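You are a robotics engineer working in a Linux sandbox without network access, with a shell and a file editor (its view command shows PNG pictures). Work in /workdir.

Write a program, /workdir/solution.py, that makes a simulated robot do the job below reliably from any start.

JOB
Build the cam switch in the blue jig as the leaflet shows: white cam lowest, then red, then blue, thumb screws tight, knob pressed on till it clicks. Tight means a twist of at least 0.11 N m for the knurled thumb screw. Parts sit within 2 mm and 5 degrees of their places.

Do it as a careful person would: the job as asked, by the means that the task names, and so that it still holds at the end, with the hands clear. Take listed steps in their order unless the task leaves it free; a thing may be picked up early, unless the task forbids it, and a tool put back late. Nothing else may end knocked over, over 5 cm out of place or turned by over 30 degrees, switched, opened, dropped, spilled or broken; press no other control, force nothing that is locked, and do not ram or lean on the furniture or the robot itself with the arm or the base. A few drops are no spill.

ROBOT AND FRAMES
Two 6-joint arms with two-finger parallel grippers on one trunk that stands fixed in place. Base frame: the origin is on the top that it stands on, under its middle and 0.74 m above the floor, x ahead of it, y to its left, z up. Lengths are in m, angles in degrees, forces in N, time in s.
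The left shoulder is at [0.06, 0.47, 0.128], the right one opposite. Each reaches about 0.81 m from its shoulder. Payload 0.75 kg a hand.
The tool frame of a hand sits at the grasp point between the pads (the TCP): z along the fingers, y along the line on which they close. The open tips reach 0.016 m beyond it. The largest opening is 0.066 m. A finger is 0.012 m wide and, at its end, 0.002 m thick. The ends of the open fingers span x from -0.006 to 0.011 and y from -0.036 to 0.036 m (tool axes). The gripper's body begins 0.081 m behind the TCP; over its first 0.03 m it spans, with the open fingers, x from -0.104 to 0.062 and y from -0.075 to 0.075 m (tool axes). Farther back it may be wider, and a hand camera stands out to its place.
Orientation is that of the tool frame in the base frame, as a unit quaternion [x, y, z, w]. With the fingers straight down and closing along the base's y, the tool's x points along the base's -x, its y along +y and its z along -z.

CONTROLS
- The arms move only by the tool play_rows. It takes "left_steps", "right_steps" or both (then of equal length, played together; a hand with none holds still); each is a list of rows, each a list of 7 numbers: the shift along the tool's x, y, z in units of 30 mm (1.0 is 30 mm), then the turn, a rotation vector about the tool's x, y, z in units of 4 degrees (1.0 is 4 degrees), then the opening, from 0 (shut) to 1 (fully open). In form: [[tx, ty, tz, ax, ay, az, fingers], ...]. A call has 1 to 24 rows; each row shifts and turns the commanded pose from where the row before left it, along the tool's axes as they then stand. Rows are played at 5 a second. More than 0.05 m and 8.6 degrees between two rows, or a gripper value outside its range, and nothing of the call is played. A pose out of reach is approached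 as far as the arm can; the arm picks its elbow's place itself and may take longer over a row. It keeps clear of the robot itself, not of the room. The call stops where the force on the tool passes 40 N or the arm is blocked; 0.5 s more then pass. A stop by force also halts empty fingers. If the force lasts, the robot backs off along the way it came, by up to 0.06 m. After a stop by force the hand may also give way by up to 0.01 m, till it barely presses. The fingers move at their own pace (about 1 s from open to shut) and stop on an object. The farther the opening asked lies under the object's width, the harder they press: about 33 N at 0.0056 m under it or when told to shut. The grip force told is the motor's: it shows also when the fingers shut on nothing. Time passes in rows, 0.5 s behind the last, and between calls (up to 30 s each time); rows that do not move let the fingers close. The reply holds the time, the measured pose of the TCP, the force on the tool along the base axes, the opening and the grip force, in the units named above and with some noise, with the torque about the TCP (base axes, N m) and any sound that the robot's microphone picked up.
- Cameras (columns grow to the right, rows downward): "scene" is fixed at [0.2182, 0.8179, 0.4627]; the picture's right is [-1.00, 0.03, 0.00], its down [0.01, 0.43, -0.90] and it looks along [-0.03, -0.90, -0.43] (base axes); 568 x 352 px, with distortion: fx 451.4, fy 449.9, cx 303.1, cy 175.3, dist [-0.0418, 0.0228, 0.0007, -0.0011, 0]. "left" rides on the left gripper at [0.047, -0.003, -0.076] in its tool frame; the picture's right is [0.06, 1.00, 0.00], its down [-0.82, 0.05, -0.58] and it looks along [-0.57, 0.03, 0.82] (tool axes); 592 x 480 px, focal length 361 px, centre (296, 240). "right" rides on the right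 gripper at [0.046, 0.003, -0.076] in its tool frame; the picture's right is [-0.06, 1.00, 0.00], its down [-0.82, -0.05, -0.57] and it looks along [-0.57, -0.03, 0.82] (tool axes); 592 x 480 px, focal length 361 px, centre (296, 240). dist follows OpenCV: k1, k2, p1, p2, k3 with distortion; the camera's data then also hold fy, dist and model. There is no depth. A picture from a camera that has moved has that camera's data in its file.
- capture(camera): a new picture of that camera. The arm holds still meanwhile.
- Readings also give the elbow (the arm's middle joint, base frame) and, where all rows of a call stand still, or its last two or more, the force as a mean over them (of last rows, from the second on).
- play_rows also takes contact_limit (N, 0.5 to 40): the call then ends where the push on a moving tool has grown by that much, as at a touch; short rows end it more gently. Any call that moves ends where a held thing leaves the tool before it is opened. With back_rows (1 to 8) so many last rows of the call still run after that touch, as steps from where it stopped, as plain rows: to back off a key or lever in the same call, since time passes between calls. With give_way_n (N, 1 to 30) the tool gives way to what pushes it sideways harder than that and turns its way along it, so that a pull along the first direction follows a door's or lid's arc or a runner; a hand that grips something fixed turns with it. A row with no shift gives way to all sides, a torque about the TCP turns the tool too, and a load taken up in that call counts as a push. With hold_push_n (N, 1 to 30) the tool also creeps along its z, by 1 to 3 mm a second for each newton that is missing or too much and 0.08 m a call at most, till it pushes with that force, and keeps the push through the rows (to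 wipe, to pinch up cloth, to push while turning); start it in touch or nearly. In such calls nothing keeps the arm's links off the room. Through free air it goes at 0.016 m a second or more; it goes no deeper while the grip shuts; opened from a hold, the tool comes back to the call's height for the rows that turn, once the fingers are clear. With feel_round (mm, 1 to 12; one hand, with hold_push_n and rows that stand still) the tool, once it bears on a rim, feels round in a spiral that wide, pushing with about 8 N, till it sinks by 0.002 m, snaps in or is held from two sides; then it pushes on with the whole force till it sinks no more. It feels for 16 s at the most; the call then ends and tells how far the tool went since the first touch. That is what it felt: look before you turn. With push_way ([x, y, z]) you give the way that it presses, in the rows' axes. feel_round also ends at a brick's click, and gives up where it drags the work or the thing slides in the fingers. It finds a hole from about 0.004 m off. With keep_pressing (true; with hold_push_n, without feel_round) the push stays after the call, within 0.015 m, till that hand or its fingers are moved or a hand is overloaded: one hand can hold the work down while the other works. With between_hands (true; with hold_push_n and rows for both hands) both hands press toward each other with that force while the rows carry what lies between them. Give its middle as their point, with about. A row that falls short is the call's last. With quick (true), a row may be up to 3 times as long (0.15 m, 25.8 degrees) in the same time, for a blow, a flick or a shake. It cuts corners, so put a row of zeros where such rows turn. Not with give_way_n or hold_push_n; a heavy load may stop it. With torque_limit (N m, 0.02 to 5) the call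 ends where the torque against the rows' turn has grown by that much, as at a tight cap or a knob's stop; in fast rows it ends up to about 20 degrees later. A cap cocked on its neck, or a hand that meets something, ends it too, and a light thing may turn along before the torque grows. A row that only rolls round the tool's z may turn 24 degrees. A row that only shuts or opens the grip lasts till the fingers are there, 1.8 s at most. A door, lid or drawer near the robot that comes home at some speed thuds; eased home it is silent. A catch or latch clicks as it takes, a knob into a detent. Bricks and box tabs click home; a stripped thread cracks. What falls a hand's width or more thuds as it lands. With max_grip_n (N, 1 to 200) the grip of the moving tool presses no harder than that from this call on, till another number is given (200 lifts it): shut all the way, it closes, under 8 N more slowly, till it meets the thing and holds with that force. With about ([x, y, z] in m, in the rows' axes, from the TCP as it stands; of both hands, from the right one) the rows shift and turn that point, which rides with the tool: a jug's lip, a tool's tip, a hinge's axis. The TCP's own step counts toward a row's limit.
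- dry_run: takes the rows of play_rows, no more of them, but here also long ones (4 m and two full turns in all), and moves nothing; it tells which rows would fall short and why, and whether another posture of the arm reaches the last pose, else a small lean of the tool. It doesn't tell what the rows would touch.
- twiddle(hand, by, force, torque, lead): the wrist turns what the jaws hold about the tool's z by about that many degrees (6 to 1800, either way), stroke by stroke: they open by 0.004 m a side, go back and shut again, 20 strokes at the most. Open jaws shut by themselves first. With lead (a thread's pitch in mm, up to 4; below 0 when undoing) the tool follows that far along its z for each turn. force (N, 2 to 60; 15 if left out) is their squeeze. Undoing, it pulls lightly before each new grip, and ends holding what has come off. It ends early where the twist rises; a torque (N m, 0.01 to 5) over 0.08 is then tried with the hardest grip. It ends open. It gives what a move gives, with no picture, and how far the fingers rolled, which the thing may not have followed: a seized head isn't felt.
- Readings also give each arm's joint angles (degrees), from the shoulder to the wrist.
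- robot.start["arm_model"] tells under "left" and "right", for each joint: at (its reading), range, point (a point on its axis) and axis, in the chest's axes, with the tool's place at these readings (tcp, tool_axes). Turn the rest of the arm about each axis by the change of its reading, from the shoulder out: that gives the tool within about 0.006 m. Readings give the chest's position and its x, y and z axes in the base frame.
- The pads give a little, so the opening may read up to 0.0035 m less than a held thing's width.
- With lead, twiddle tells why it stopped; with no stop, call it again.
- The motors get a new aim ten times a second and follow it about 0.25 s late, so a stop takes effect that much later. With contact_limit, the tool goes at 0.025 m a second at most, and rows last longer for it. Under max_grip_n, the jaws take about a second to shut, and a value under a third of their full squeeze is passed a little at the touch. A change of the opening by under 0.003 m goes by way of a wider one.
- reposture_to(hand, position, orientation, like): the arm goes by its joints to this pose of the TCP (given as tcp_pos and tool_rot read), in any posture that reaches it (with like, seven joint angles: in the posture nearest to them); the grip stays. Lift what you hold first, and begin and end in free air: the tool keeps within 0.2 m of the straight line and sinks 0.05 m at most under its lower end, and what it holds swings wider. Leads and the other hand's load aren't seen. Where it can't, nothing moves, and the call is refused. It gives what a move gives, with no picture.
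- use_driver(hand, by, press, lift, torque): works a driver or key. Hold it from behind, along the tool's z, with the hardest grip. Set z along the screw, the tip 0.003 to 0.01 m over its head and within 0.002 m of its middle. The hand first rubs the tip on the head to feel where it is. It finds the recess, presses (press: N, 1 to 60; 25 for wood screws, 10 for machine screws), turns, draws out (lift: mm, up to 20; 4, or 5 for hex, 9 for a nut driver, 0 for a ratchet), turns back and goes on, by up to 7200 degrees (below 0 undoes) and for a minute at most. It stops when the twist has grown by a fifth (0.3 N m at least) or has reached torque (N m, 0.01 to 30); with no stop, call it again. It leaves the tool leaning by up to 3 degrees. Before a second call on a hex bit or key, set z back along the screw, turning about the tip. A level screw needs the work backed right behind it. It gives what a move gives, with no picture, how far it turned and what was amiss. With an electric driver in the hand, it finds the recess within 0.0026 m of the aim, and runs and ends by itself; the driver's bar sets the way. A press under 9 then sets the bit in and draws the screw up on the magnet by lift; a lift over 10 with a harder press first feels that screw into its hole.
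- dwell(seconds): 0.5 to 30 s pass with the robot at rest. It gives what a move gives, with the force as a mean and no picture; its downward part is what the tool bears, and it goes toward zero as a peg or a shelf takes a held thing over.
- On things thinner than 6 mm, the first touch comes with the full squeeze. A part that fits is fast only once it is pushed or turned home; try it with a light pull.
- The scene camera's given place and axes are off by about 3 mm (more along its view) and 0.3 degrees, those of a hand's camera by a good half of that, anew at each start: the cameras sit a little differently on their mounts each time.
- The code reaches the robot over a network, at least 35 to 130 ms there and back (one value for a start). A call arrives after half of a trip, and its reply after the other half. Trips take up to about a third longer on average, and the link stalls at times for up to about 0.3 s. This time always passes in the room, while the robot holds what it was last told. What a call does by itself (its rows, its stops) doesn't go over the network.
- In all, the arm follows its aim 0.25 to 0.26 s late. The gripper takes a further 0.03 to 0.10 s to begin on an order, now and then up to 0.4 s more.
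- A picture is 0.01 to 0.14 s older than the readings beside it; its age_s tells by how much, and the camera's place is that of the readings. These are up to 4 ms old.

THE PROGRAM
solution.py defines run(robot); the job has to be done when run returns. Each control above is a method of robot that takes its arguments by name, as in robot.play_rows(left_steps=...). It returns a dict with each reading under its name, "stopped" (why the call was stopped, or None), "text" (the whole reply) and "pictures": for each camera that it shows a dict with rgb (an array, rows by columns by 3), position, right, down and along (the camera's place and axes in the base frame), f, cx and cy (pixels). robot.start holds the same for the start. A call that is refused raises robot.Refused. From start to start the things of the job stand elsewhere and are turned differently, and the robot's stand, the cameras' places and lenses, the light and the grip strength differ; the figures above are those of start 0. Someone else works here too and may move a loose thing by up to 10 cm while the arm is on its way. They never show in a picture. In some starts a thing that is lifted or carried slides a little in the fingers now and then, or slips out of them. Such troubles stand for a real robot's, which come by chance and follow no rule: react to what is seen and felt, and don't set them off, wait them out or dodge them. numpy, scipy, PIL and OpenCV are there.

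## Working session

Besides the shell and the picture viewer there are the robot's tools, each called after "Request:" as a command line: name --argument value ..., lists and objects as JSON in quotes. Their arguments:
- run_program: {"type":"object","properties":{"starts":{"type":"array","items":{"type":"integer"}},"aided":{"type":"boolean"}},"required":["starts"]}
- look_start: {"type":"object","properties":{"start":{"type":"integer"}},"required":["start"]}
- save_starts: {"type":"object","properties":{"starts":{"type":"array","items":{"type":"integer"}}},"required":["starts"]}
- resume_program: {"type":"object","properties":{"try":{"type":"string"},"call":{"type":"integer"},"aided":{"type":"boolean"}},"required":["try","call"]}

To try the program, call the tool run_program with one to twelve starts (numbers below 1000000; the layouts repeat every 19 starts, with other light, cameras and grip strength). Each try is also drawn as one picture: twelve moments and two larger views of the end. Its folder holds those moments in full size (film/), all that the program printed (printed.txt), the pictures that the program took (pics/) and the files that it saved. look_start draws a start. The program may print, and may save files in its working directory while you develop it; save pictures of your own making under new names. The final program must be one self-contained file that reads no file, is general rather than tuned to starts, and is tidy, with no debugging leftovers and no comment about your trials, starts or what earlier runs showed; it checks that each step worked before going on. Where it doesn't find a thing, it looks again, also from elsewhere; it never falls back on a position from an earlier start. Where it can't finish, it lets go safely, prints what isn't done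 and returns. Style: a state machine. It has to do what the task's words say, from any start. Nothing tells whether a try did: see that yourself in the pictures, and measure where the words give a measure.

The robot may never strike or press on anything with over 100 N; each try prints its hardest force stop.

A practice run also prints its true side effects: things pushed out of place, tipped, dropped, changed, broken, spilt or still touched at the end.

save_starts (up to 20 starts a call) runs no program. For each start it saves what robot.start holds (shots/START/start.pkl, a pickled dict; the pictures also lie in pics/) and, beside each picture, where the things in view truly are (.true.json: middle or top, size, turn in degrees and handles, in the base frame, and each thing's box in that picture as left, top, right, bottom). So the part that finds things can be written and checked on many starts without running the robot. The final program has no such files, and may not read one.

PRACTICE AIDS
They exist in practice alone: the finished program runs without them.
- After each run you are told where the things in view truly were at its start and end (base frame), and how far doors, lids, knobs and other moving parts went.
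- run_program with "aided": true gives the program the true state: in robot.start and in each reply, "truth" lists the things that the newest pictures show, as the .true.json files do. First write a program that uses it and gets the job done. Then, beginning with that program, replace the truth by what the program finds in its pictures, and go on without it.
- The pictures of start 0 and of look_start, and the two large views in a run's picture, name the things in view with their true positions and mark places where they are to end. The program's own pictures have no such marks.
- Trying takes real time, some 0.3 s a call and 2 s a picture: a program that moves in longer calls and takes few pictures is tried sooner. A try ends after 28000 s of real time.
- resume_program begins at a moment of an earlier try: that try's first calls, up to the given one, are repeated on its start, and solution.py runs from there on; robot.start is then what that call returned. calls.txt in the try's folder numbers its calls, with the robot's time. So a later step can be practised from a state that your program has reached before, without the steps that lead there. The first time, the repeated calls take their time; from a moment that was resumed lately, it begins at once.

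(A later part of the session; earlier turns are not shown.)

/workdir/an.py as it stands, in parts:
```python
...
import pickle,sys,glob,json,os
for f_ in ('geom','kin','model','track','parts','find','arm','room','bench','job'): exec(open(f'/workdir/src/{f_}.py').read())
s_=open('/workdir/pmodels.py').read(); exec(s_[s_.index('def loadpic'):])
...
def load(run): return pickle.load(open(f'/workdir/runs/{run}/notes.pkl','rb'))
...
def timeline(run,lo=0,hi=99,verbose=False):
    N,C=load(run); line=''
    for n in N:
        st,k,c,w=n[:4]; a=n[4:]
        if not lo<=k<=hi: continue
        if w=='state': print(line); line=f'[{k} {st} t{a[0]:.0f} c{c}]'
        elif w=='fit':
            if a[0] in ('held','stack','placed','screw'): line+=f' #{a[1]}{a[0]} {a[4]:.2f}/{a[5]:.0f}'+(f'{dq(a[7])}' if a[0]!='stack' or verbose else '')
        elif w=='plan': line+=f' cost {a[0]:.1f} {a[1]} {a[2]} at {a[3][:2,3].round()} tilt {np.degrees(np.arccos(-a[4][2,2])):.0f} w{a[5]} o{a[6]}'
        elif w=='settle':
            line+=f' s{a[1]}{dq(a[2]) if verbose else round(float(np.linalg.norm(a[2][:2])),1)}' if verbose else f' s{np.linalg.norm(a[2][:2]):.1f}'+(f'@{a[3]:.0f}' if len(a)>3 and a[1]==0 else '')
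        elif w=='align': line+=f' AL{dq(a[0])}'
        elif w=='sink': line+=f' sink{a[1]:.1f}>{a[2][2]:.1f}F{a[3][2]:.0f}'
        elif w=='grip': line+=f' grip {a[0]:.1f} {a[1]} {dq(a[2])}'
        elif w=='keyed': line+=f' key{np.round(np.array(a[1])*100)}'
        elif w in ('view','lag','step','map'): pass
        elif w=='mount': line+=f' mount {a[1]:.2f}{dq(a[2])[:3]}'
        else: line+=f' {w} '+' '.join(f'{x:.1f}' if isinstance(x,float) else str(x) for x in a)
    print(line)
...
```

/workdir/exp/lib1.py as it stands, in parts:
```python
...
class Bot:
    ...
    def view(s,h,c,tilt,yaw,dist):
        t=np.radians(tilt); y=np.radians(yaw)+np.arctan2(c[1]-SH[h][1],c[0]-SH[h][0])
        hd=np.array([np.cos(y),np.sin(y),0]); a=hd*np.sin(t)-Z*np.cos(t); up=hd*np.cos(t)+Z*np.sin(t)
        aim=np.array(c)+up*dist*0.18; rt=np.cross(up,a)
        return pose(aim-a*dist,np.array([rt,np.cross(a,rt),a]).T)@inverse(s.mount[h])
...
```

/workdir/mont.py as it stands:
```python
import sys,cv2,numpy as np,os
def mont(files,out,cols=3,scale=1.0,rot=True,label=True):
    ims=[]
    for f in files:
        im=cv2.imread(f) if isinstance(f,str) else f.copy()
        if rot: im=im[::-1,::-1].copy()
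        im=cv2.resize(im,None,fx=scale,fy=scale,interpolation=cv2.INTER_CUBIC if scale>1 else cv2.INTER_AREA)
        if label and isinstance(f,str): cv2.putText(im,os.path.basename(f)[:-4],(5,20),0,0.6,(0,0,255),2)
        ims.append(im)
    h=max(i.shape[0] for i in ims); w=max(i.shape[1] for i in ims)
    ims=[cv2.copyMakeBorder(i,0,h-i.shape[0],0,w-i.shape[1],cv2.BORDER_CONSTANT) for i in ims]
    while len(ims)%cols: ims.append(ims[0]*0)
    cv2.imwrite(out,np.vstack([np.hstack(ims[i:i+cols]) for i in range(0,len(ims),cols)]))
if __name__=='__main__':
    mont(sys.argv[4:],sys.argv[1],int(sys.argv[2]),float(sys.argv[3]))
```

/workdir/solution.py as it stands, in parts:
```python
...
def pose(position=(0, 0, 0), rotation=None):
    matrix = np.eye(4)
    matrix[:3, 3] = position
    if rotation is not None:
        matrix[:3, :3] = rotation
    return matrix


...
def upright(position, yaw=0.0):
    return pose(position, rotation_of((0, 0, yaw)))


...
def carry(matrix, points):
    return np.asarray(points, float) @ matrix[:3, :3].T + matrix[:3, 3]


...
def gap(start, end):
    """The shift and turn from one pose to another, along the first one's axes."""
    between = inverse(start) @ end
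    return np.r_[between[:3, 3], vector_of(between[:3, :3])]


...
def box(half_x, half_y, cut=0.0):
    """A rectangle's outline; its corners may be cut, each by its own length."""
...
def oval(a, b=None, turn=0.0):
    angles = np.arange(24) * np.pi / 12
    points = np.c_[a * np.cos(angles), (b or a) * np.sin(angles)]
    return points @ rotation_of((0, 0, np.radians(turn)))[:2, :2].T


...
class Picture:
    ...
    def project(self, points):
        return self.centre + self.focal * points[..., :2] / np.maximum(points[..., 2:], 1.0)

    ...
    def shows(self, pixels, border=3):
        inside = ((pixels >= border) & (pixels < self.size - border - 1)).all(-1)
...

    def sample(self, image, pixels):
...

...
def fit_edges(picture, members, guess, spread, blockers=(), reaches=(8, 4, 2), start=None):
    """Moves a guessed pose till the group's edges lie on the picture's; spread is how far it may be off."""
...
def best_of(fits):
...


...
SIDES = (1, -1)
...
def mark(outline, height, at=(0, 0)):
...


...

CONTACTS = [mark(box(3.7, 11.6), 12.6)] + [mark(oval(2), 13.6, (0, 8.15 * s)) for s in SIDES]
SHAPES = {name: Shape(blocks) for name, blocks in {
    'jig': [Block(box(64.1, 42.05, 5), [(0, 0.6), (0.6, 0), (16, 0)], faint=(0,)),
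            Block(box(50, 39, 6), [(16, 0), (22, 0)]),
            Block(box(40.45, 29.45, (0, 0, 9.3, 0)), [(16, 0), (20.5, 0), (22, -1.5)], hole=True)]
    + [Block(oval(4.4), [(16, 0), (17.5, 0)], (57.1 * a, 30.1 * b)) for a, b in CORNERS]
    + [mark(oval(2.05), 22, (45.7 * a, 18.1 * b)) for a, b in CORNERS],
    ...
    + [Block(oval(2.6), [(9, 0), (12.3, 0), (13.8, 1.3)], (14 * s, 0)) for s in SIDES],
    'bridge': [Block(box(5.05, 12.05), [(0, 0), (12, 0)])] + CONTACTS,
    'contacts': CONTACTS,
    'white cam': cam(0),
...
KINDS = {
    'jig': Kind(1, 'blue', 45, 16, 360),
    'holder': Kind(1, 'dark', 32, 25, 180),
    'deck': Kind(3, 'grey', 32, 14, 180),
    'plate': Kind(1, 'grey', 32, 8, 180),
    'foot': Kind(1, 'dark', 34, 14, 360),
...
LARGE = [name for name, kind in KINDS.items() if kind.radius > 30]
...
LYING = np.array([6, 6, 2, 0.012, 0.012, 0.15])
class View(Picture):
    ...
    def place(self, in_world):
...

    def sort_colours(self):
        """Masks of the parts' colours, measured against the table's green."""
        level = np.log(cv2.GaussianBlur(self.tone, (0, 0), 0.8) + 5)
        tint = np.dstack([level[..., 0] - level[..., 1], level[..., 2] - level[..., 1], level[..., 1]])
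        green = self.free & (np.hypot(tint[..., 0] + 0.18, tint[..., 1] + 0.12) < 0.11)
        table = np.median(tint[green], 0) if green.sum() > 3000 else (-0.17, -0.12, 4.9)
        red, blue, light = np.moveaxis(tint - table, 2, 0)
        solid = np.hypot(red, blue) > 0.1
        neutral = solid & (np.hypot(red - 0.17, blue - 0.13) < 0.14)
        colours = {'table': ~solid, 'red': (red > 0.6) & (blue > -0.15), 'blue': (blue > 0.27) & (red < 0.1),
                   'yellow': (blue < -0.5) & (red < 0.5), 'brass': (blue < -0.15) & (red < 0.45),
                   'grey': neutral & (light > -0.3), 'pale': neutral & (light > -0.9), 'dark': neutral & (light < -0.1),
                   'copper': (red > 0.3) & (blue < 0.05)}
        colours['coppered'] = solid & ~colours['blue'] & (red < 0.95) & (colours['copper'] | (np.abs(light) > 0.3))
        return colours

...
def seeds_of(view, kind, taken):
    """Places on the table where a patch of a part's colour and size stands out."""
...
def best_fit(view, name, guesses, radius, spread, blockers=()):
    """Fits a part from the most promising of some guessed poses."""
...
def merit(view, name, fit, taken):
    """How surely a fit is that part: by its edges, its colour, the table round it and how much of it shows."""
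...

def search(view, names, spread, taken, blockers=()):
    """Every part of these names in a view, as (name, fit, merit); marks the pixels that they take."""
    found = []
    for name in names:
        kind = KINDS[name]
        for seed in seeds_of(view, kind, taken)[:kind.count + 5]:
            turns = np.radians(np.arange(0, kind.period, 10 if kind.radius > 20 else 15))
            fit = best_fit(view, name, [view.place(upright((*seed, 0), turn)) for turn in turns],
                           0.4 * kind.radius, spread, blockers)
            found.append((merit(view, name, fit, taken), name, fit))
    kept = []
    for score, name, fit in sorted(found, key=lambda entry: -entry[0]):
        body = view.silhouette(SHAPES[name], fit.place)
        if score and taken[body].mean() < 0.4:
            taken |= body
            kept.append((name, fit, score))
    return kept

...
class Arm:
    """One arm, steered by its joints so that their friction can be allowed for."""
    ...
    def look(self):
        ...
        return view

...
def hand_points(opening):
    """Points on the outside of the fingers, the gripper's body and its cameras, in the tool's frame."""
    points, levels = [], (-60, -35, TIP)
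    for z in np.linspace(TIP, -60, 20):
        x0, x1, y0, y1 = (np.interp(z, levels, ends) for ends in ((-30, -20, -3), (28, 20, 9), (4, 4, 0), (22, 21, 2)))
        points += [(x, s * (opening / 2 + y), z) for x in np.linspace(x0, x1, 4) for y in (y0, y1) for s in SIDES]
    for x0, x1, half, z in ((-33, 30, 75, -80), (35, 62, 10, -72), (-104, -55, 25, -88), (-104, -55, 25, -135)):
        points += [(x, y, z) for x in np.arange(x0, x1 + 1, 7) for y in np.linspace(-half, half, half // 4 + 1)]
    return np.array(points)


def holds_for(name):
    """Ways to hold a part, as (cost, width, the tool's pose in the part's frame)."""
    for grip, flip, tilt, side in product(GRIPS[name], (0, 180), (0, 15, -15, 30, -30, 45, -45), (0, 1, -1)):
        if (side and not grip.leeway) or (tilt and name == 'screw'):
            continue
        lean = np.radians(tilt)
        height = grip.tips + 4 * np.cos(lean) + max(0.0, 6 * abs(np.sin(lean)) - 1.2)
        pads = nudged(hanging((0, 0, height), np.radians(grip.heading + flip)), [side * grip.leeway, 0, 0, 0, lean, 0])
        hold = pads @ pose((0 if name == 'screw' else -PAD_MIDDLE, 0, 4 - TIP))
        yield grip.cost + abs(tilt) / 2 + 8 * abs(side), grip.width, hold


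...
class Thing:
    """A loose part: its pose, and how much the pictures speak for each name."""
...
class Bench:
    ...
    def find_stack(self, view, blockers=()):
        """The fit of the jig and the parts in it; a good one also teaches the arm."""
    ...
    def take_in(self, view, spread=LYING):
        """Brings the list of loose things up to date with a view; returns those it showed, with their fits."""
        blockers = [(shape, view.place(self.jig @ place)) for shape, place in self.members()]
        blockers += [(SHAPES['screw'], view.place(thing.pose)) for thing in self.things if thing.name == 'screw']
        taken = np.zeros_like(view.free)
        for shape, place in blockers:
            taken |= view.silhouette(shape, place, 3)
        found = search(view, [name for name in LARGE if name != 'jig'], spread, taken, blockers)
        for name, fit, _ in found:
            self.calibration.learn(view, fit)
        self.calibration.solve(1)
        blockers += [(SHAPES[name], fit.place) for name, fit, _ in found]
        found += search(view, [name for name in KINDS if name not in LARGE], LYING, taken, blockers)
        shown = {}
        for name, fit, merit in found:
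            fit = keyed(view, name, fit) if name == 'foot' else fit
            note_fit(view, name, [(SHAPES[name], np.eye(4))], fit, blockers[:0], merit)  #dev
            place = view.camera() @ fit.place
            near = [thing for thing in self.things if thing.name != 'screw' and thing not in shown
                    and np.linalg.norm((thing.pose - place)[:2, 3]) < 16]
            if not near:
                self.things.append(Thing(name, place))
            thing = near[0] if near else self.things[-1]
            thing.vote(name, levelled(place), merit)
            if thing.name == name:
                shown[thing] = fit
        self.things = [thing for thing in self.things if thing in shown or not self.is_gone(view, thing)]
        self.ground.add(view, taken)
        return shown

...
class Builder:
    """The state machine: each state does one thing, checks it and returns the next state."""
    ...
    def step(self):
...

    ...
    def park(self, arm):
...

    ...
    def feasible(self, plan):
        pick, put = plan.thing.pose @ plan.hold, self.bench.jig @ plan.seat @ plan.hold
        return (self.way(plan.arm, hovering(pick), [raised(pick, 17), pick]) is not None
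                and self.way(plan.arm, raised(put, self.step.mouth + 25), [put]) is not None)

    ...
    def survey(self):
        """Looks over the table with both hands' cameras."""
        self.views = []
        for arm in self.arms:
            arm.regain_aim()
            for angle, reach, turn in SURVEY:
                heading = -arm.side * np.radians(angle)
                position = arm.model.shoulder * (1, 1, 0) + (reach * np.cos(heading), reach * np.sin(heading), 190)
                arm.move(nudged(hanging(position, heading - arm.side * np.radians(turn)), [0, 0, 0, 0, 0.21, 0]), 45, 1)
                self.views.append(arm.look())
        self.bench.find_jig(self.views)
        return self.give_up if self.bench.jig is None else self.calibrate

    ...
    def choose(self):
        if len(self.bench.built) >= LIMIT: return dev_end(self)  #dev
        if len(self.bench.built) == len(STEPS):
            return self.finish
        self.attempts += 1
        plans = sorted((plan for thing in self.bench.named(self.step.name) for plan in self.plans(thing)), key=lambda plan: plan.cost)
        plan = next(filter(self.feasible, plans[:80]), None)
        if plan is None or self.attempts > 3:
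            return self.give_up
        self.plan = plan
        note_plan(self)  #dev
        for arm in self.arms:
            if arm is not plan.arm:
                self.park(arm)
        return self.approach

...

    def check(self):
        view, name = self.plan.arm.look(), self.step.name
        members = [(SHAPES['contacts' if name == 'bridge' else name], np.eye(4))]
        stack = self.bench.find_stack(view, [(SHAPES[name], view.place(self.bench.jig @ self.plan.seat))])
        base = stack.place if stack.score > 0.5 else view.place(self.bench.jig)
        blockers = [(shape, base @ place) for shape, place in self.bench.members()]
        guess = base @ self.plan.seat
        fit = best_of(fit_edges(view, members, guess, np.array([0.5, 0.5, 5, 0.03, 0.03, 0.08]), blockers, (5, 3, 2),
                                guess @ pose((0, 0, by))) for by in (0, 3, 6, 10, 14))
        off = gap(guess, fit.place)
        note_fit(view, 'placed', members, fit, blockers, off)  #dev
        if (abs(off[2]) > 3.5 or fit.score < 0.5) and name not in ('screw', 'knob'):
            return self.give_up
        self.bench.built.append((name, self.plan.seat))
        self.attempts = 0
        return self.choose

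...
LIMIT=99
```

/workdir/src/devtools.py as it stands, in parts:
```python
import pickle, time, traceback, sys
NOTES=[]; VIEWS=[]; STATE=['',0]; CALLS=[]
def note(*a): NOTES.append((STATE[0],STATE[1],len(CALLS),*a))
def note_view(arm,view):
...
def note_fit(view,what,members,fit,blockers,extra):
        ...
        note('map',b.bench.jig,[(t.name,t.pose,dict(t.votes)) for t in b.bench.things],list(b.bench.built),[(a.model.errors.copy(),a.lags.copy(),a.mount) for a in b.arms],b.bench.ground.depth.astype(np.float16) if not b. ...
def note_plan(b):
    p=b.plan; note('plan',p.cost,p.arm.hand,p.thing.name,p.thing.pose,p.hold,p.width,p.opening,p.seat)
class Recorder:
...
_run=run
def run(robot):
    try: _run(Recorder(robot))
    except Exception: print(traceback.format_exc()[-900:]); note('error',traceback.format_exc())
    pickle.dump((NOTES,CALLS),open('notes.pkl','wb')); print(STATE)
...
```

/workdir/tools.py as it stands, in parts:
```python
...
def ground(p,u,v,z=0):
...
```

```bash
cd /workdir && export OMP_NUM_THREADS=1; cat > ed.py <<'E'
def sub(f,a,b):
    f='/workdir/src/'+f+'.py'; s=open(f).read(); assert a in s,(f,a[:70]); assert s.count(a)==1,('many',a[:70]); open(f,'w').write(s.replace(a,b))
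def cut(f,a,b,new):
    """replace from marker a up to (not including) marker b"""
    f='/workdir/src/'+f+'.py'; s=open(f).read(); i=s.index(a); j=s.index(b,i+1) if b else len(s); open(f,'w').write(s[:i]+new+s[j:])
E
python - <<'E'
from ed import *
sub('room',"(-104, -55, 25, -88), (-104, -55, 25, -135)","(-108, -55, 25, -81), (-115, -55, 25, -135)")
sub('room',"(0, 15, -15, 30, -30, 45, -45)","(0, 15, -15, 30, -30, -45)")
sub('room',"(tilt and name == 'screw'):","(tilt and name == 'screw') or (abs(tilt) > 30 and name in LARGE):")
sub('job',"""        pick, put = plan.thing.pose @ plan.hold, self""","""        for arm in self.arms:
            if arm is not plan.arm:
                self.park(arm)
        pick, put = plan.thing.pose @ plan.hold, self""")
sub('job',"""        for arm in self.arms:
            if arm is not plan.arm:
                self.park(arm)
        return self.approach""","""        return self.approach""")
sub('find',"""'grey': neutral & (light > -0.3), 'pale': neutral & (light > -0.9), 'dark': neutral & (light < -0.1),
                   'copper': (red > 0.3) & (blue < 0.05)}""","""'grey': neutral & (light > -0.4), 'pale': neutral & (light > -0.9), 'dark': neutral & (light < 0.1),
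                   'copper': (red > 0.3) & (blue < 0.05), 'glare': light > 0.25}""")
cut('find',"def search(","    kept = []",'''def search(view, names, spread, taken, blockers=(), known=()):
    """Every part of these names in a view, as (name, fit, merit); marks the pixels that they take."""
    found = []
    for name in names:
        kind = KINDS[name]
        turns = np.radians(np.arange(0, kind.period, 10 if kind.radius > 20 else 15))
        groups = [[view.place(upright((*seed, 0), turn)) for turn in turns]
                  for seed in seeds_of(view, kind, taken)[:kind.count + 5]]
        groups += [[view.place(place)] for other, place in known if other == name and view.faces(place)]
        for guesses in groups:
            fit = best_fit(view, name, guesses, 0.5 * kind.radius, spread, blockers)
            found.append((merit(view, name, fit, taken), name, fit))
''')
sub('find',"    def sort_colours(self):",'''    def faces(self, in_world):
        """Whether a place is near enough and within the picture."""
        point = self.place(in_world)[:3, 3]
        return 20 < point[2] < 420 and bool(self.shows(self.project(point)))

    def sort_colours(self):''')
sub('bench',"""        found = search(view, [name for name in LARGE if name != 'jig'], spread, taken, blockers)""","""        known = [(thing.name, thing.pose) for thing in self.things]
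        found = search(view, [name for name in LARGE if name != 'jig'], spread, taken, blockers, known)""")
sub('bench',"if name not in LARGE], LYING, taken, blockers)","if name not in LARGE], LYING, taken, blockers, known)")
cut('job',"    def check(self):","        self.bench.built.append",'''    def is_seated(self, view):
        """Whether a view shows the part in its seat."""
        name = self.step.name
        members = [(SHAPES[name], np.eye(4))]
        stack = self.bench.find_stack(view, [(SHAPES[name], view.place(self.bench.jig @ self.plan.seat))])
        base = stack.place if stack.score > 0.5 else view.place(self.bench.jig)
        guess = base @ self.plan.seat
        if name == 'bridge':
            pixels = view.project(carry(guess, list(product(np.linspace(-2.8, 2.8, 7), np.linspace(-5, 5, 9), [12.8]))))
            share = view.sample((view.colours['copper'] | view.colours['glare']).astype(np.float32), pixels).mean()
            note('copper', 100 * share)  #dev
            return share > 0.8
        blockers = [(shape, base @ place) for shape, place in self.bench.members()]
        fit = best_of(fit_edges(view, members, guess, np.array([0.5, 0.5, 5, 0.03, 0.03, 0.08]), blockers, (5, 3, 2),
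                                guess @ pose((0, 0, by))) for by in (0, 3, 6, 10, 14))
        off = gap(guess, fit.place)
        note_fit(view, 'placed', members, fit, blockers, off)  #dev
        if name in ('screw', 'knob'): return True  #dev
        return fit.score > 0.5 and abs(off[2] - 0.5) < 3

    def check(self):
        if not self.is_seated(self.plan.arm.look()):
            return self.give_up
''')
sub('parts',"""+ CONTACTS,
    'contacts': CONTACTS,""","""
    + [mark(box(3.7, 11.6), 12.6)] + [mark(oval(2), 13.6, (0, 8.15 * s)) for s in SIDES],""")
sub('parts',"CONTACTS = [mark(box(3.7, 11.6), 12.6)] + [mark(oval(2), 13.6, (0, 8.15 * s)) for s in SIDES]\n","")
sub('parts',"(12, 0)])] \n","(12, 0)])]\n")
sub('devtools',"def note_plan(b):","""    if state.__name__=='choose' and not b.attempts:
        ms=[a.model for a in b.arms]; g=b.bench.ground
        note('saved',dict(sight=[(ms.index(s[0]),*s[1:]) for s in b.bench.calibration.sightings],jig=b.bench.jig,things=[(t.name,t.pose,dict(t.votes)) for t in b.bench.things],built=list(b.bench.built),
            arms=[(a.model.errors.copy(),a.lags.copy(),a.mount,a.aim,a.sure_of_aim,a.grip) for a in b.arms],ground=(np.packbits(g.green),np.packbits(g.covered))))
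def restore(robot,S):
    Arm.measure_mount=lambda s,p:None; pics=robot.start.get('pictures') or {}
    if pics: robot.start['pictures']={h:list(pics.values())[0] for h in ('left','right')}
    b=Builder(robot); B=b.bench; B.calibration.jig=S['jig']; B.built=S['built']
    B.calibration.sightings=[(b.arms[s[0]].model,*s[1:]) for s in S['sight']]
    for n,p,v in S['things']: t=Thing(n,p); t.votes=v; B.things.append(t)
    for a,s in zip(b.arms,S['arms']): a.model.errors,a.lags,a.mount,a.aim,a.sure_of_aim,a.grip=s
    B.ground.green,B.ground.covered=[np.unpackbits(x).reshape(280,200)>0 for x in S['ground']]
    b.survey=b.choose; b.run()
def note_plan(b):""")
sub('devtools',"    try: _run(Recorder(robot))","    try: restore(Recorder(robot),SAVED) if SAVED else _run(Recorder(robot))")
sub('devtools',"CALLS=[]\n","CALLS=[]; SAVED=None\n")
E
cat > build.py <<'E'
"""build.py final | build.py LIMIT [resume RUN STEP] [extra code...]"""
import sys,pickle,base64,zlib
P=['geom','kin','model','track','parts','find','arm','room','bench','job']
s=''.join(open(f'/workdir/src/{p}.py').read() for p in P); A=sys.argv[1:]
if A[0]=='final':
    s=''.join(l for l in s.splitlines(True) if not l.rstrip().endswith('#dev'))
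else:
    s+=open('/workdir/src/devtools.py').read()+f'LIMIT={A[0]}\n'
    if A[1:2]==['resume']:
        N,C=pickle.load(open(f'/workdir/runs/{A[2]}/notes.pkl','rb')); n=[n for n in N if n[3]=='saved' and n[1]==int(A[3])][0]
        s+=f"import base64,zlib\nSAVED=pickle.loads(zlib.decompress(base64.b64decode({base64.b64encode(zlib.compress(pickle.dumps(n[4])))!r})))\n"; print('resume at call',n[2],C[n[2]-1][0]); A=A[3:]
    s+='\n'.join(A[1:])+'\n'
open('/workdir/solution.py','w').write(s); compile(s,'solution.py','exec'); print(len(s.splitlines()),'lines')
E
sed -i "s/elif w in ('view','lag','step','map'): pass/elif w in ('view','lag','step','map','saved'): pass/" an.py
python build.py 99
```

```text
1633 lines
```

Request:
run_program --starts '[0,3,12,14,16,5]'

```text
start 0: the program ran to its end; ended at 140 s after 83 calls; force stops 0; side effects: none; picture: runs/017_start0/film.png
truly, at the start (base frame, m): switch foot middle [0.183, -0.086, 0.014], turned 89.0 degrees; contact deck middle [0.175, -0.185, 0.012], turned 73.0 degrees; white cam middle [0.254, 0.0, 0.013], turned 81.0 degrees; contact bridge middle [0.204, -0.018, 0.007], turned 70.0 degrees; contact bridge middle [0.262, 0.074, 0.007], turned 55.0 degrees; contact deck middle [0.087, -0.296, 0.012], turned 94.0 degrees; red cam middle [0.303, 0.023, 0.013], turned 92.0 degrees; contact bridge middle [0.199, 0.116, 0.007], turned 118.0 degrees; contact bridge middle [0.186, 0.174, 0.007], turned 83.0 degrees; contact deck middle [0.001, -0.157, 0.012], turned 82.0 degrees; blue cam middle [0.313, 0.126, 0.013], turned -177.0 degrees; contact bridge middle [0.142, 0.166, 0.007], turned 109.0 degrees; contact bridge middle [0.153, 0.248, 0.007], turned 54.0 degrees; detent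 housing middle [0.296, -0.182, 0.01], turned 75.0 degrees; star wheel middle [0.295, 0.268, 0.02], turned 87.0 degrees; front plate middle [-0.022, -0.256, 0.007], turned 86.0 degrees
truly, at the end (base frame, m): switch foot middle [0.11, -0.02, 0.03], turned 90.0 degrees; contact deck middle [0.175, -0.185, 0.012], turned 73.0 degrees; white cam middle [0.254, 0.0, 0.013], turned 81.0 degrees; contact bridge middle [0.204, -0.018, 0.007], turned 70.0 degrees; contact bridge middle [0.262, 0.074, 0.007], turned 55.0 degrees; contact deck middle [0.087, -0.296, 0.012], turned 94.0 degrees; red cam middle [0.303, 0.023, 0.013], turned 92.0 degrees; contact bridge middle [0.199, 0.116, 0.007], turned 118.0 degrees; contact bridge middle [0.186, 0.174, 0.007], turned 83.0 degrees; contact deck middle [0.001, -0.157, 0.012], turned 82.0 degrees; blue cam middle [0.313, 0.126, 0.013], turned -177.0 degrees; contact bridge middle [0.142, 0.166, 0.007], turned 109.0 degrees; contact bridge middle [0.153, 0.248, 0.007], turned 54.0 degrees; detent housing middle [0.296, -0.182, 0.01], turned 75.0 degrees; star wheel middle [0.295, 0.268, 0.02], turned 87.0 degrees; front plate middle [-0.022, -0.256, 0.007], turned 86.0 degrees
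Traceback (most recent call last):
  File "solution.py", line 1628, in run
    try: restore(Recorder(robot),SAVED) if SAVED else _run(Recorder(robot))
                                                      ~~~~^^^^^^^^^^^^^^^^^
  File "solution.py", line 1591, in run
    Builder(robot).run()
    ~~~~~~~~~~~~~~~~~~^^
  File "solution.py", line 1248, in run
    state = state()
  File "solution.py", line 1569, in check
    self.bench.built.append((name, self.plan.seat))
                             ^^^^
NameError: name 'name' is not defined

['check', 0]

start 3: the program ran to its end; ended at 131 s after 70 calls; force stops 0; side effects: none; picture: runs/017_start3/film.png
truly, at the start (base frame, m): switch foot middle [0.048, 0.156, 0.014], turned -68.0 degrees; contact deck middle [0.15, 0.199, 0.012], turned -97.0 degrees; white cam middle [-0.008, -0.083, 0.013], turned -102.0 degrees; contact bridge middle [0.259, -0.071, 0.007], turned -121.0 degrees; contact deck middle [0.128, 0.306, 0.012], turned -66.0 degrees; red cam middle [0.121, -0.033, 0.013], turned -97.0 degrees; contact bridge middle [0.169, -0.084, 0.007], turned -119.0 degrees; contact deck middle [0.251, 0.122, 0.012], turned -50.0 degrees; blue cam middle [-0.018, -0.13, 0.013], turned -36.0 degrees; detent housing middle [0.036, 0.286, 0.01], turned -73.0 degrees; star wheel middle [0.05, -0.28, 0.02], turned -54.0 degrees; front plate middle [0.237, 0.262, 0.007], turned -96.0 degrees; dial ring middle [0.207, -0.31, 0.005], turned -79.0 degrees; knurled thumb screw middle [0.251, -0.121, 0.054], turned -90.0 degrees; knurled thumb screw middle [0.251, -0.169, 0.054], turned -90.0 degrees; bar knob middle [0.308, -0.278, 0.014], turned -57.0 degrees
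truly, at the end (base frame, m): switch foot middle [0.19, 0.02, 0.03], turned -90.0 degrees; contact deck middle [0.15, 0.199, 0.012], turned -97.0 degrees; white cam middle [-0.008, -0.083, 0.013], turned -102.0 degrees; contact bridge middle [0.083, -0.118, 0.007], turned -61.0 degrees; contact bridge middle [0.259, -0.071, 0.007], turned -121.0 degrees; contact deck middle [0.128, 0.306, 0.012], turned -66.0 degrees; red cam middle [0.121, -0.033, 0.013], turned -97.0 degrees; contact bridge middle [0.169, -0.084, 0.007], turned -119.0 degrees; contact deck middle [0.251, 0.122, 0.012], turned -50.0 degrees; blue cam middle [-0.018, -0.13, 0.013], turned -36.0 degrees; contact bridge middle [0.197, -0.251, 0.007], turned -83.0 degrees; contact bridge middle [0.134, -0.17, 0.007], turned -88.0 degrees; detent housing middle [0.036, 0.286, 0.01], turned -73.0 degrees; star wheel middle [0.05, -0.28, 0.02], turned -54.0 degrees; front plate middle [0.237, 0.262, 0.007], turned -96.0 degrees; dial ring middle [0.207, -0.31, 0.005], turned -79.0 degrees
Traceback (most recent call last):
  File "solution.py", line 1628, in run
    try: restore(Recorder(robot),SAVED) if SAVED else _run(Recorder(robot))
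                                                      ~~~~^^^^^^^^^^^^^^^^^
  File "solution.py", line 1591, in run
    Builder(robot).run()
    ~~~~~~~~~~~~~~~~~~^^
  File "solution.py", line 1248, in run
    state = state()
  File "solution.py", line 1569, in check
    self.bench.built.append((name, self.plan.seat))
                             ^^^^
NameError: name 'name' is not defined

['check', 0]

start 12: the program ran to its end; ended at 137 s after 78 calls; force stops 0; side effects: none; picture: runs/017_start12/film.png
truly, at the start (base frame, m): switch foot middle [0.001, 0.162, 0.014], turned -79.0 degrees; contact deck middle [0.145, 0.166, 0.012], turned -96.0 degrees; white cam middle [0.012, -0.105, 0.013], turned -63.0 degrees; contact bridge middle [0.128, -0.008, 0.007], turned -115.0 degrees; contact bridge middle [0.255, -0.017, 0.007], turned -87.0 degrees; contact deck middle [0.175, 0.3, 0.012], turned -51.0 degrees; red cam middle [0.131, -0.131, 0.013], turned -91.0 degrees; contact bridge middle [0.106, -0.076, 0.007], turned -87.0 degrees; contact bridge middle [0.176, -0.128, 0.007], turned -78.0 degrees; contact deck middle [0.271, 0.073, 0.012], turned -72.0 degrees; blue cam middle [0.078, -0.161, 0.013], turned -47.0 degrees; contact bridge middle [0.146, -0.27, 0.007], turned -87.0 degrees; contact bridge middle [0.146, -0.192, 0.007], turned -64.0 degrees; detent housing middle [0.016, 0.272, 0.01], turned -76.0 degrees; star wheel middle [-0.006, -0.282, 0.02], turned -72.0 degrees; front plate middle [0.27, 0.317, 0.007], turned -115.0 degrees
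truly, at the end (base frame, m): switch foot middle [0.19, 0.02, 0.03], turned -90.0 degrees; contact deck middle [0.145, 0.166, 0.012], turned -96.0 degrees; white cam middle [0.012, -0.105, 0.013], turned -63.0 degrees; contact bridge middle [0.128, -0.008, 0.007], turned -115.0 degrees; contact bridge middle [0.255, -0.017, 0.007], turned -87.0 degrees; contact deck middle [0.175, 0.3, 0.012], turned -51.0 degrees; red cam middle [0.131, -0.131, 0.013], turned -91.0 degrees; contact bridge middle [0.106, -0.076, 0.007], turned -87.0 degrees; contact bridge middle [0.176, -0.128, 0.007], turned -78.0 degrees; contact deck middle [0.271, 0.073, 0.012], turned -72.0 degrees; blue cam middle [0.078, -0.161, 0.013], turned -47.0 degrees; contact bridge middle [0.146, -0.27, 0.007], turned -87.0 degrees; contact bridge middle [0.146, -0.192, 0.007], turned -64.0 degrees; detent housing middle [0.016, 0.272, 0.01], turned -76.0 degrees; star wheel middle [-0.006, -0.282, 0.02], turned -72.0 degrees; front plate middle [0.27, 0.317, 0.007], turned -115.0 degrees
Traceback (most recent call last):
  File "solution.py", line 1628, in run
    try: restore(Recorder(robot),SAVED) if SAVED else _run(Recorder(robot))
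                                                      ~~~~^^^^^^^^^^^^^^^^^
  File "solution.py", line 1591, in run
    Builder(robot).run()
    ~~~~~~~~~~~~~~~~~~^^
  File "solution.py", line 1248, in run
    state = state()
  File "solution.py", line 1569, in check
    self.bench.built.append((name, self.plan.seat))
                             ^^^^
NameError: name 'name' is not defined

['check', 0]

start 14: the program ran to its end; ended at 127 s after 69 calls; force stops 0; side effects: none; picture: runs/017_start14/film.png
truly, at the start (base frame, m): switch foot middle [0.209, -0.057, 0.014], turned 95.0 degrees; contact deck middle [0.158, -0.182, 0.012], turned 59.0 degrees; white cam middle [0.326, 0.026, 0.013], turned 120.0 degrees; contact bridge middle [0.21, 0.101, 0.007], turned 109.0 degrees; contact bridge middle [0.268, 0.018, 0.007], turned 120.0 degrees; contact deck middle [0.117, -0.307, 0.012], turned 95.0 degrees; red cam middle [0.163, 0.052, 0.013], turned 60.0 degrees; contact bridge middle [0.218, 0.032, 0.007], turned 82.0 degrees; contact bridge middle [0.072, 0.07, 0.007], turned 110.0 degrees; contact deck middle [0.04, -0.146, 0.012], turned 124.0 degrees; blue cam middle [0.217, 0.236, 0.013], turned 131.0 degrees; contact bridge middle [0.151, 0.094, 0.007], turned 87.0 degrees; contact bridge middle [0.121, 0.183, 0.007], turned 105.0 degrees; detent housing middle [0.274, -0.161, 0.01], turned 57.0 degrees; star wheel middle [0.162, 0.353, 0.02], turned 83.0 degrees; front plate middle [0.031, -0.286, 0.007], turned 68.0 degrees
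truly, at the end (base frame, m): switch foot middle [0.11, -0.02, 0.03], turned 90.0 degrees; contact deck middle [0.158, -0.182, 0.012], turned 59.0 degrees; white cam middle [0.326, 0.026, 0.013], turned 120.0 degrees; contact bridge middle [0.21, 0.101, 0.007], turned 109.0 degrees; contact bridge middle [0.268, 0.018, 0.007], turned 120.0 degrees; contact deck middle [0.117, -0.307, 0.012], turned 95.0 degrees; red cam middle [0.163, 0.052, 0.013], turned 60.0 degrees; contact bridge middle [0.218, 0.032, 0.007], turned 82.0 degrees; contact bridge middle [0.072, 0.07, 0.007], turned 110.0 degrees; contact deck middle [0.04, -0.146, 0.012], turned 124.0 degrees; blue cam middle [0.217, 0.236, 0.013], turned 131.0 degrees; contact bridge middle [0.151, 0.094, 0.007], turned 87.0 degrees; contact bridge middle [0.121, 0.183, 0.007], turned 105.0 degrees; detent housing middle [0.274, -0.161, 0.01], turned 57.0 degrees; star wheel middle [0.162, 0.353, 0.02], turned 83.0 degrees; front plate middle [0.031, -0.286, 0.007], turned 68.0 degrees
Traceback (most recent call last):
  File "solution.py", line 1628, in run
    try: restore(Recorder(robot),SAVED) if SAVED else _run(Recorder(robot))
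                                                      ~~~~^^^^^^^^^^^^^^^^^
  File "solution.py", line 1591, in run
    Builder(robot).run()
    ~~~~~~~~~~~~~~~~~~^^
  File "solution.py", line 1248, in run
    state = state()
  File "solution.py", line 1569, in check
    self.bench.built.append((name, self.plan.seat))
                             ^^^^
NameError: name 'name' is not defined

['check', 0]

start 16: the program ran to its end; ended at 135 s after 77 calls; force stops 0; side effects: none; picture: runs/017_start16/film.png
truly, at the start (base frame, m): switch foot middle [0.282, -0.117, 0.014], turned 128.0 degrees; contact deck middle [0.173, -0.125, 0.012], turned 76.0 degrees; white cam middle [0.253, 0.091, 0.013], turned 97.0 degrees; contact bridge middle [0.297, 0.046, 0.007], turned 68.0 degrees; contact bridge middle [0.187, 0.064, 0.007], turned 60.0 degrees; contact deck middle [0.133, -0.295, 0.012], turned 85.0 degrees; red cam middle [0.304, 0.118, 0.013], turned 91.0 degrees; contact bridge middle [0.222, 0.145, 0.007], turned 63.0 degrees; contact bridge middle [0.14, 0.182, 0.007], turned 80.0 degrees; contact deck middle [0.033, -0.21, 0.012], turned 94.0 degrees; blue cam middle [0.317, 0.212, 0.013], turned 165.0 degrees; contact bridge middle [0.218, 0.216, 0.007], turned 65.0 degrees; contact bridge middle [0.069, 0.21, 0.007], turned 86.0 degrees; detent housing middle [0.284, -0.266, 0.01], turned 96.0 degrees; star wheel middle [0.26, 0.305, 0.02], turned 81.0 degrees; front plate middle [0.043, -0.302, 0.007], turned 56.0 degrees
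truly, at the end (base frame, m): switch foot middle [0.11, -0.02, 0.03], turned 90.0 degrees; contact deck middle [0.173, -0.125, 0.012], turned 76.0 degrees; white cam middle [0.253, 0.091, 0.013], turned 97.0 degrees; contact bridge middle [0.297, 0.046, 0.007], turned 68.0 degrees; contact bridge middle [0.187, 0.064, 0.007], turned 60.0 degrees; contact deck middle [0.133, -0.295, 0.012], turned 85.0 degrees; red cam middle [0.304, 0.118, 0.013], turned 91.0 degrees; contact bridge middle [0.222, 0.145, 0.007], turned 63.0 degrees; contact bridge middle [0.14, 0.182, 0.007], turned 80.0 degrees; contact deck middle [0.033, -0.21, 0.012], turned 94.0 degrees; blue cam middle [0.317, 0.212, 0.013], turned 165.0 degrees; contact bridge middle [0.218, 0.216, 0.007], turned 65.0 degrees; contact bridge middle [0.069, 0.21, 0.007], turned 86.0 degrees; detent housing middle [0.284, -0.266, 0.01], turned 96.0 degrees; star wheel middle [0.26, 0.305, 0.02], turned 81.0 degrees; front plate middle [0.043, -0.302, 0.007], turned 56.0 degrees
Traceback (most recent call last):
  File "solution.py", line 1628, in run
    try: restore(Recorder(robot),SAVED) if SAVED else _run(Recorder(robot))
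                                                      ~~~~^^^^^^^^^^^^^^^^^
  File "solution.py", line 1591, in run
    Builder(robot).run()
    ~~~~~~~~~~~~~~~~~~^^
  File "solution.py", line 1248, in run
    state = state()
  File "solution.py", line 1569, in check
    self.bench.built.append((name, self.plan.seat))
                             ^^^^
NameError: name 'name' is not defined

['check', 0]

start 5: the program ran to its end; ended at 131 s after 68 calls; force stops 0; side effects: none; picture: runs/017_start5/film.png
truly, at the start (base frame, m): switch foot middle [0.116, 0.0, 0.014], turned -94.0 degrees; contact deck middle [0.062, 0.118, 0.012], turned -87.0 degrees; white cam middle [0.061, -0.071, 0.013], turned -82.0 degrees; contact bridge middle [0.056, -0.138, 0.007], turned -49.0 degrees; contact bridge middle [0.189, -0.114, 0.007], turned -70.0 degrees; contact deck middle [0.156, 0.223, 0.012], turned -97.0 degrees; red cam middle [0.01, -0.101, 0.013], turned -125.0 degrees; contact bridge middle [0.149, -0.179, 0.007], turned -105.0 degrees; contact bridge middle [0.134, -0.096, 0.007], turned -88.0 degrees; contact deck middle [0.215, 0.067, 0.012], turned -90.0 degrees; blue cam middle [-0.012, -0.198, 0.013], turned 12.0 degrees; contact bridge middle [0.081, -0.199, 0.007], turned -81.0 degrees; contact bridge middle [0.178, -0.217, 0.007], turned -75.0 degrees; detent housing middle [0.061, 0.276, 0.01], turned -117.0 degrees; star wheel middle [0.064, -0.315, 0.02], turned -101.0 degrees; front plate middle [0.263, 0.286, 0.007], turned -123.0 degrees
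truly, at the end (base frame, m): switch foot middle [0.19, -0.03, 0.03], turned -90.0 degrees; contact deck middle [0.062, 0.118, 0.012], turned -87.0 degrees; white cam middle [0.061, -0.071, 0.013], turned -82.0 degrees; contact bridge middle [0.056, -0.138, 0.007], turned -49.0 degrees; contact bridge middle [0.189, -0.114, 0.007], turned -70.0 degrees; contact deck middle [0.156, 0.223, 0.012], turned -97.0 degrees; red cam middle [0.01, -0.101, 0.013], turned -125.0 degrees; contact bridge middle [0.149, -0.179, 0.007], turned -105.0 degrees; contact bridge middle [0.134, -0.096, 0.007], turned -88.0 degrees; contact deck middle [0.215, 0.067, 0.012], turned -90.0 degrees; blue cam middle [-0.012, -0.198, 0.013], turned 12.0 degrees; contact bridge middle [0.081, -0.199, 0.007], turned -81.0 degrees; contact bridge middle [0.178, -0.217, 0.007], turned -75.0 degrees; detent housing middle [0.061, 0.276, 0.01], turned -117.0 degrees; star wheel middle [0.064, -0.315, 0.02], turned -101.0 degrees; front plate middle [0.263, 0.286, 0.007], turned -123.0 degrees
Traceback (most recent call last):
  File "solution.py", line 1628, in run
    try: restore(Recorder(robot),SAVED) if SAVED else _run(Recorder(robot))
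                                                      ~~~~^^^^^^^^^^^^^^^^^
  File "solution.py", line 1591, in run
    Builder(robot).run()
    ~~~~~~~~~~~~~~~~~~^^
  File "solution.py", line 1248, in run
    state = state()
  File "solution.py", line 1569, in check
    self.bench.built.append((name, self.plan.seat))
                             ^^^^
NameError: name 'name' is not defined

['check', 0]
```

```bash
cd /workdir && ls && wc -l src/*.py && cat build.py
```

```text
_a.py
_b.py
an.py
build.py
crop.py
dev.py
ed.py
exp
mont.py
pics
plot.py
pmodels.py
refit.py
runs
shapefit.py
shots
solution.py
src
st.py
start0
tools.py
v
  220 src/arm.py
  157 src/bench.py
   40 src/devtools.py
  132 src/find.py
  182 src/geom.py
  388 src/job.py
   39 src/kin.py
   74 src/model.py
   95 src/parts.py
  137 src/room.py
  167 src/track.py
 1631 total
"""build.py final | build.py LIMIT [resume RUN STEP] [extra code...]"""
import sys,pickle,base64,zlib
P=['geom','kin','model','track','parts','find','arm','room','bench','job']
s=''.join(open(f'/workdir/src/{p}.py').read() for p in P); A=sys.argv[1:]
if A[0]=='final':
    s=''.join(l for l in s.splitlines(True) if not l.rstrip().endswith('#dev'))
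else:
    s+=open('/workdir/src/devtools.py').read()+f'LIMIT={A[0]}\n'
    if A[1:2]==['resume']:
        N,C=pickle.load(open(f'/workdir/runs/{A[2]}/notes.pkl','rb')); n=[n for n in N if n[3]=='saved' and n[1]==int(A[3])][0]
        s+=f"import base64,zlib\nSAVED=pickle.loads(zlib.decompress(base64.b64decode({base64.b64encode(zlib.compress(pickle.dumps(n[4])))!r})))\n"; print('resume at call',n[2],C[n[2]-1][0]); A=A[3:]
    s+='\n'.join(A[1:])+'\n'
open('/workdir/solution.py','w').write(s); compile(s,'solution.py','exec'); print(len(s.splitlines()),'lines')
```

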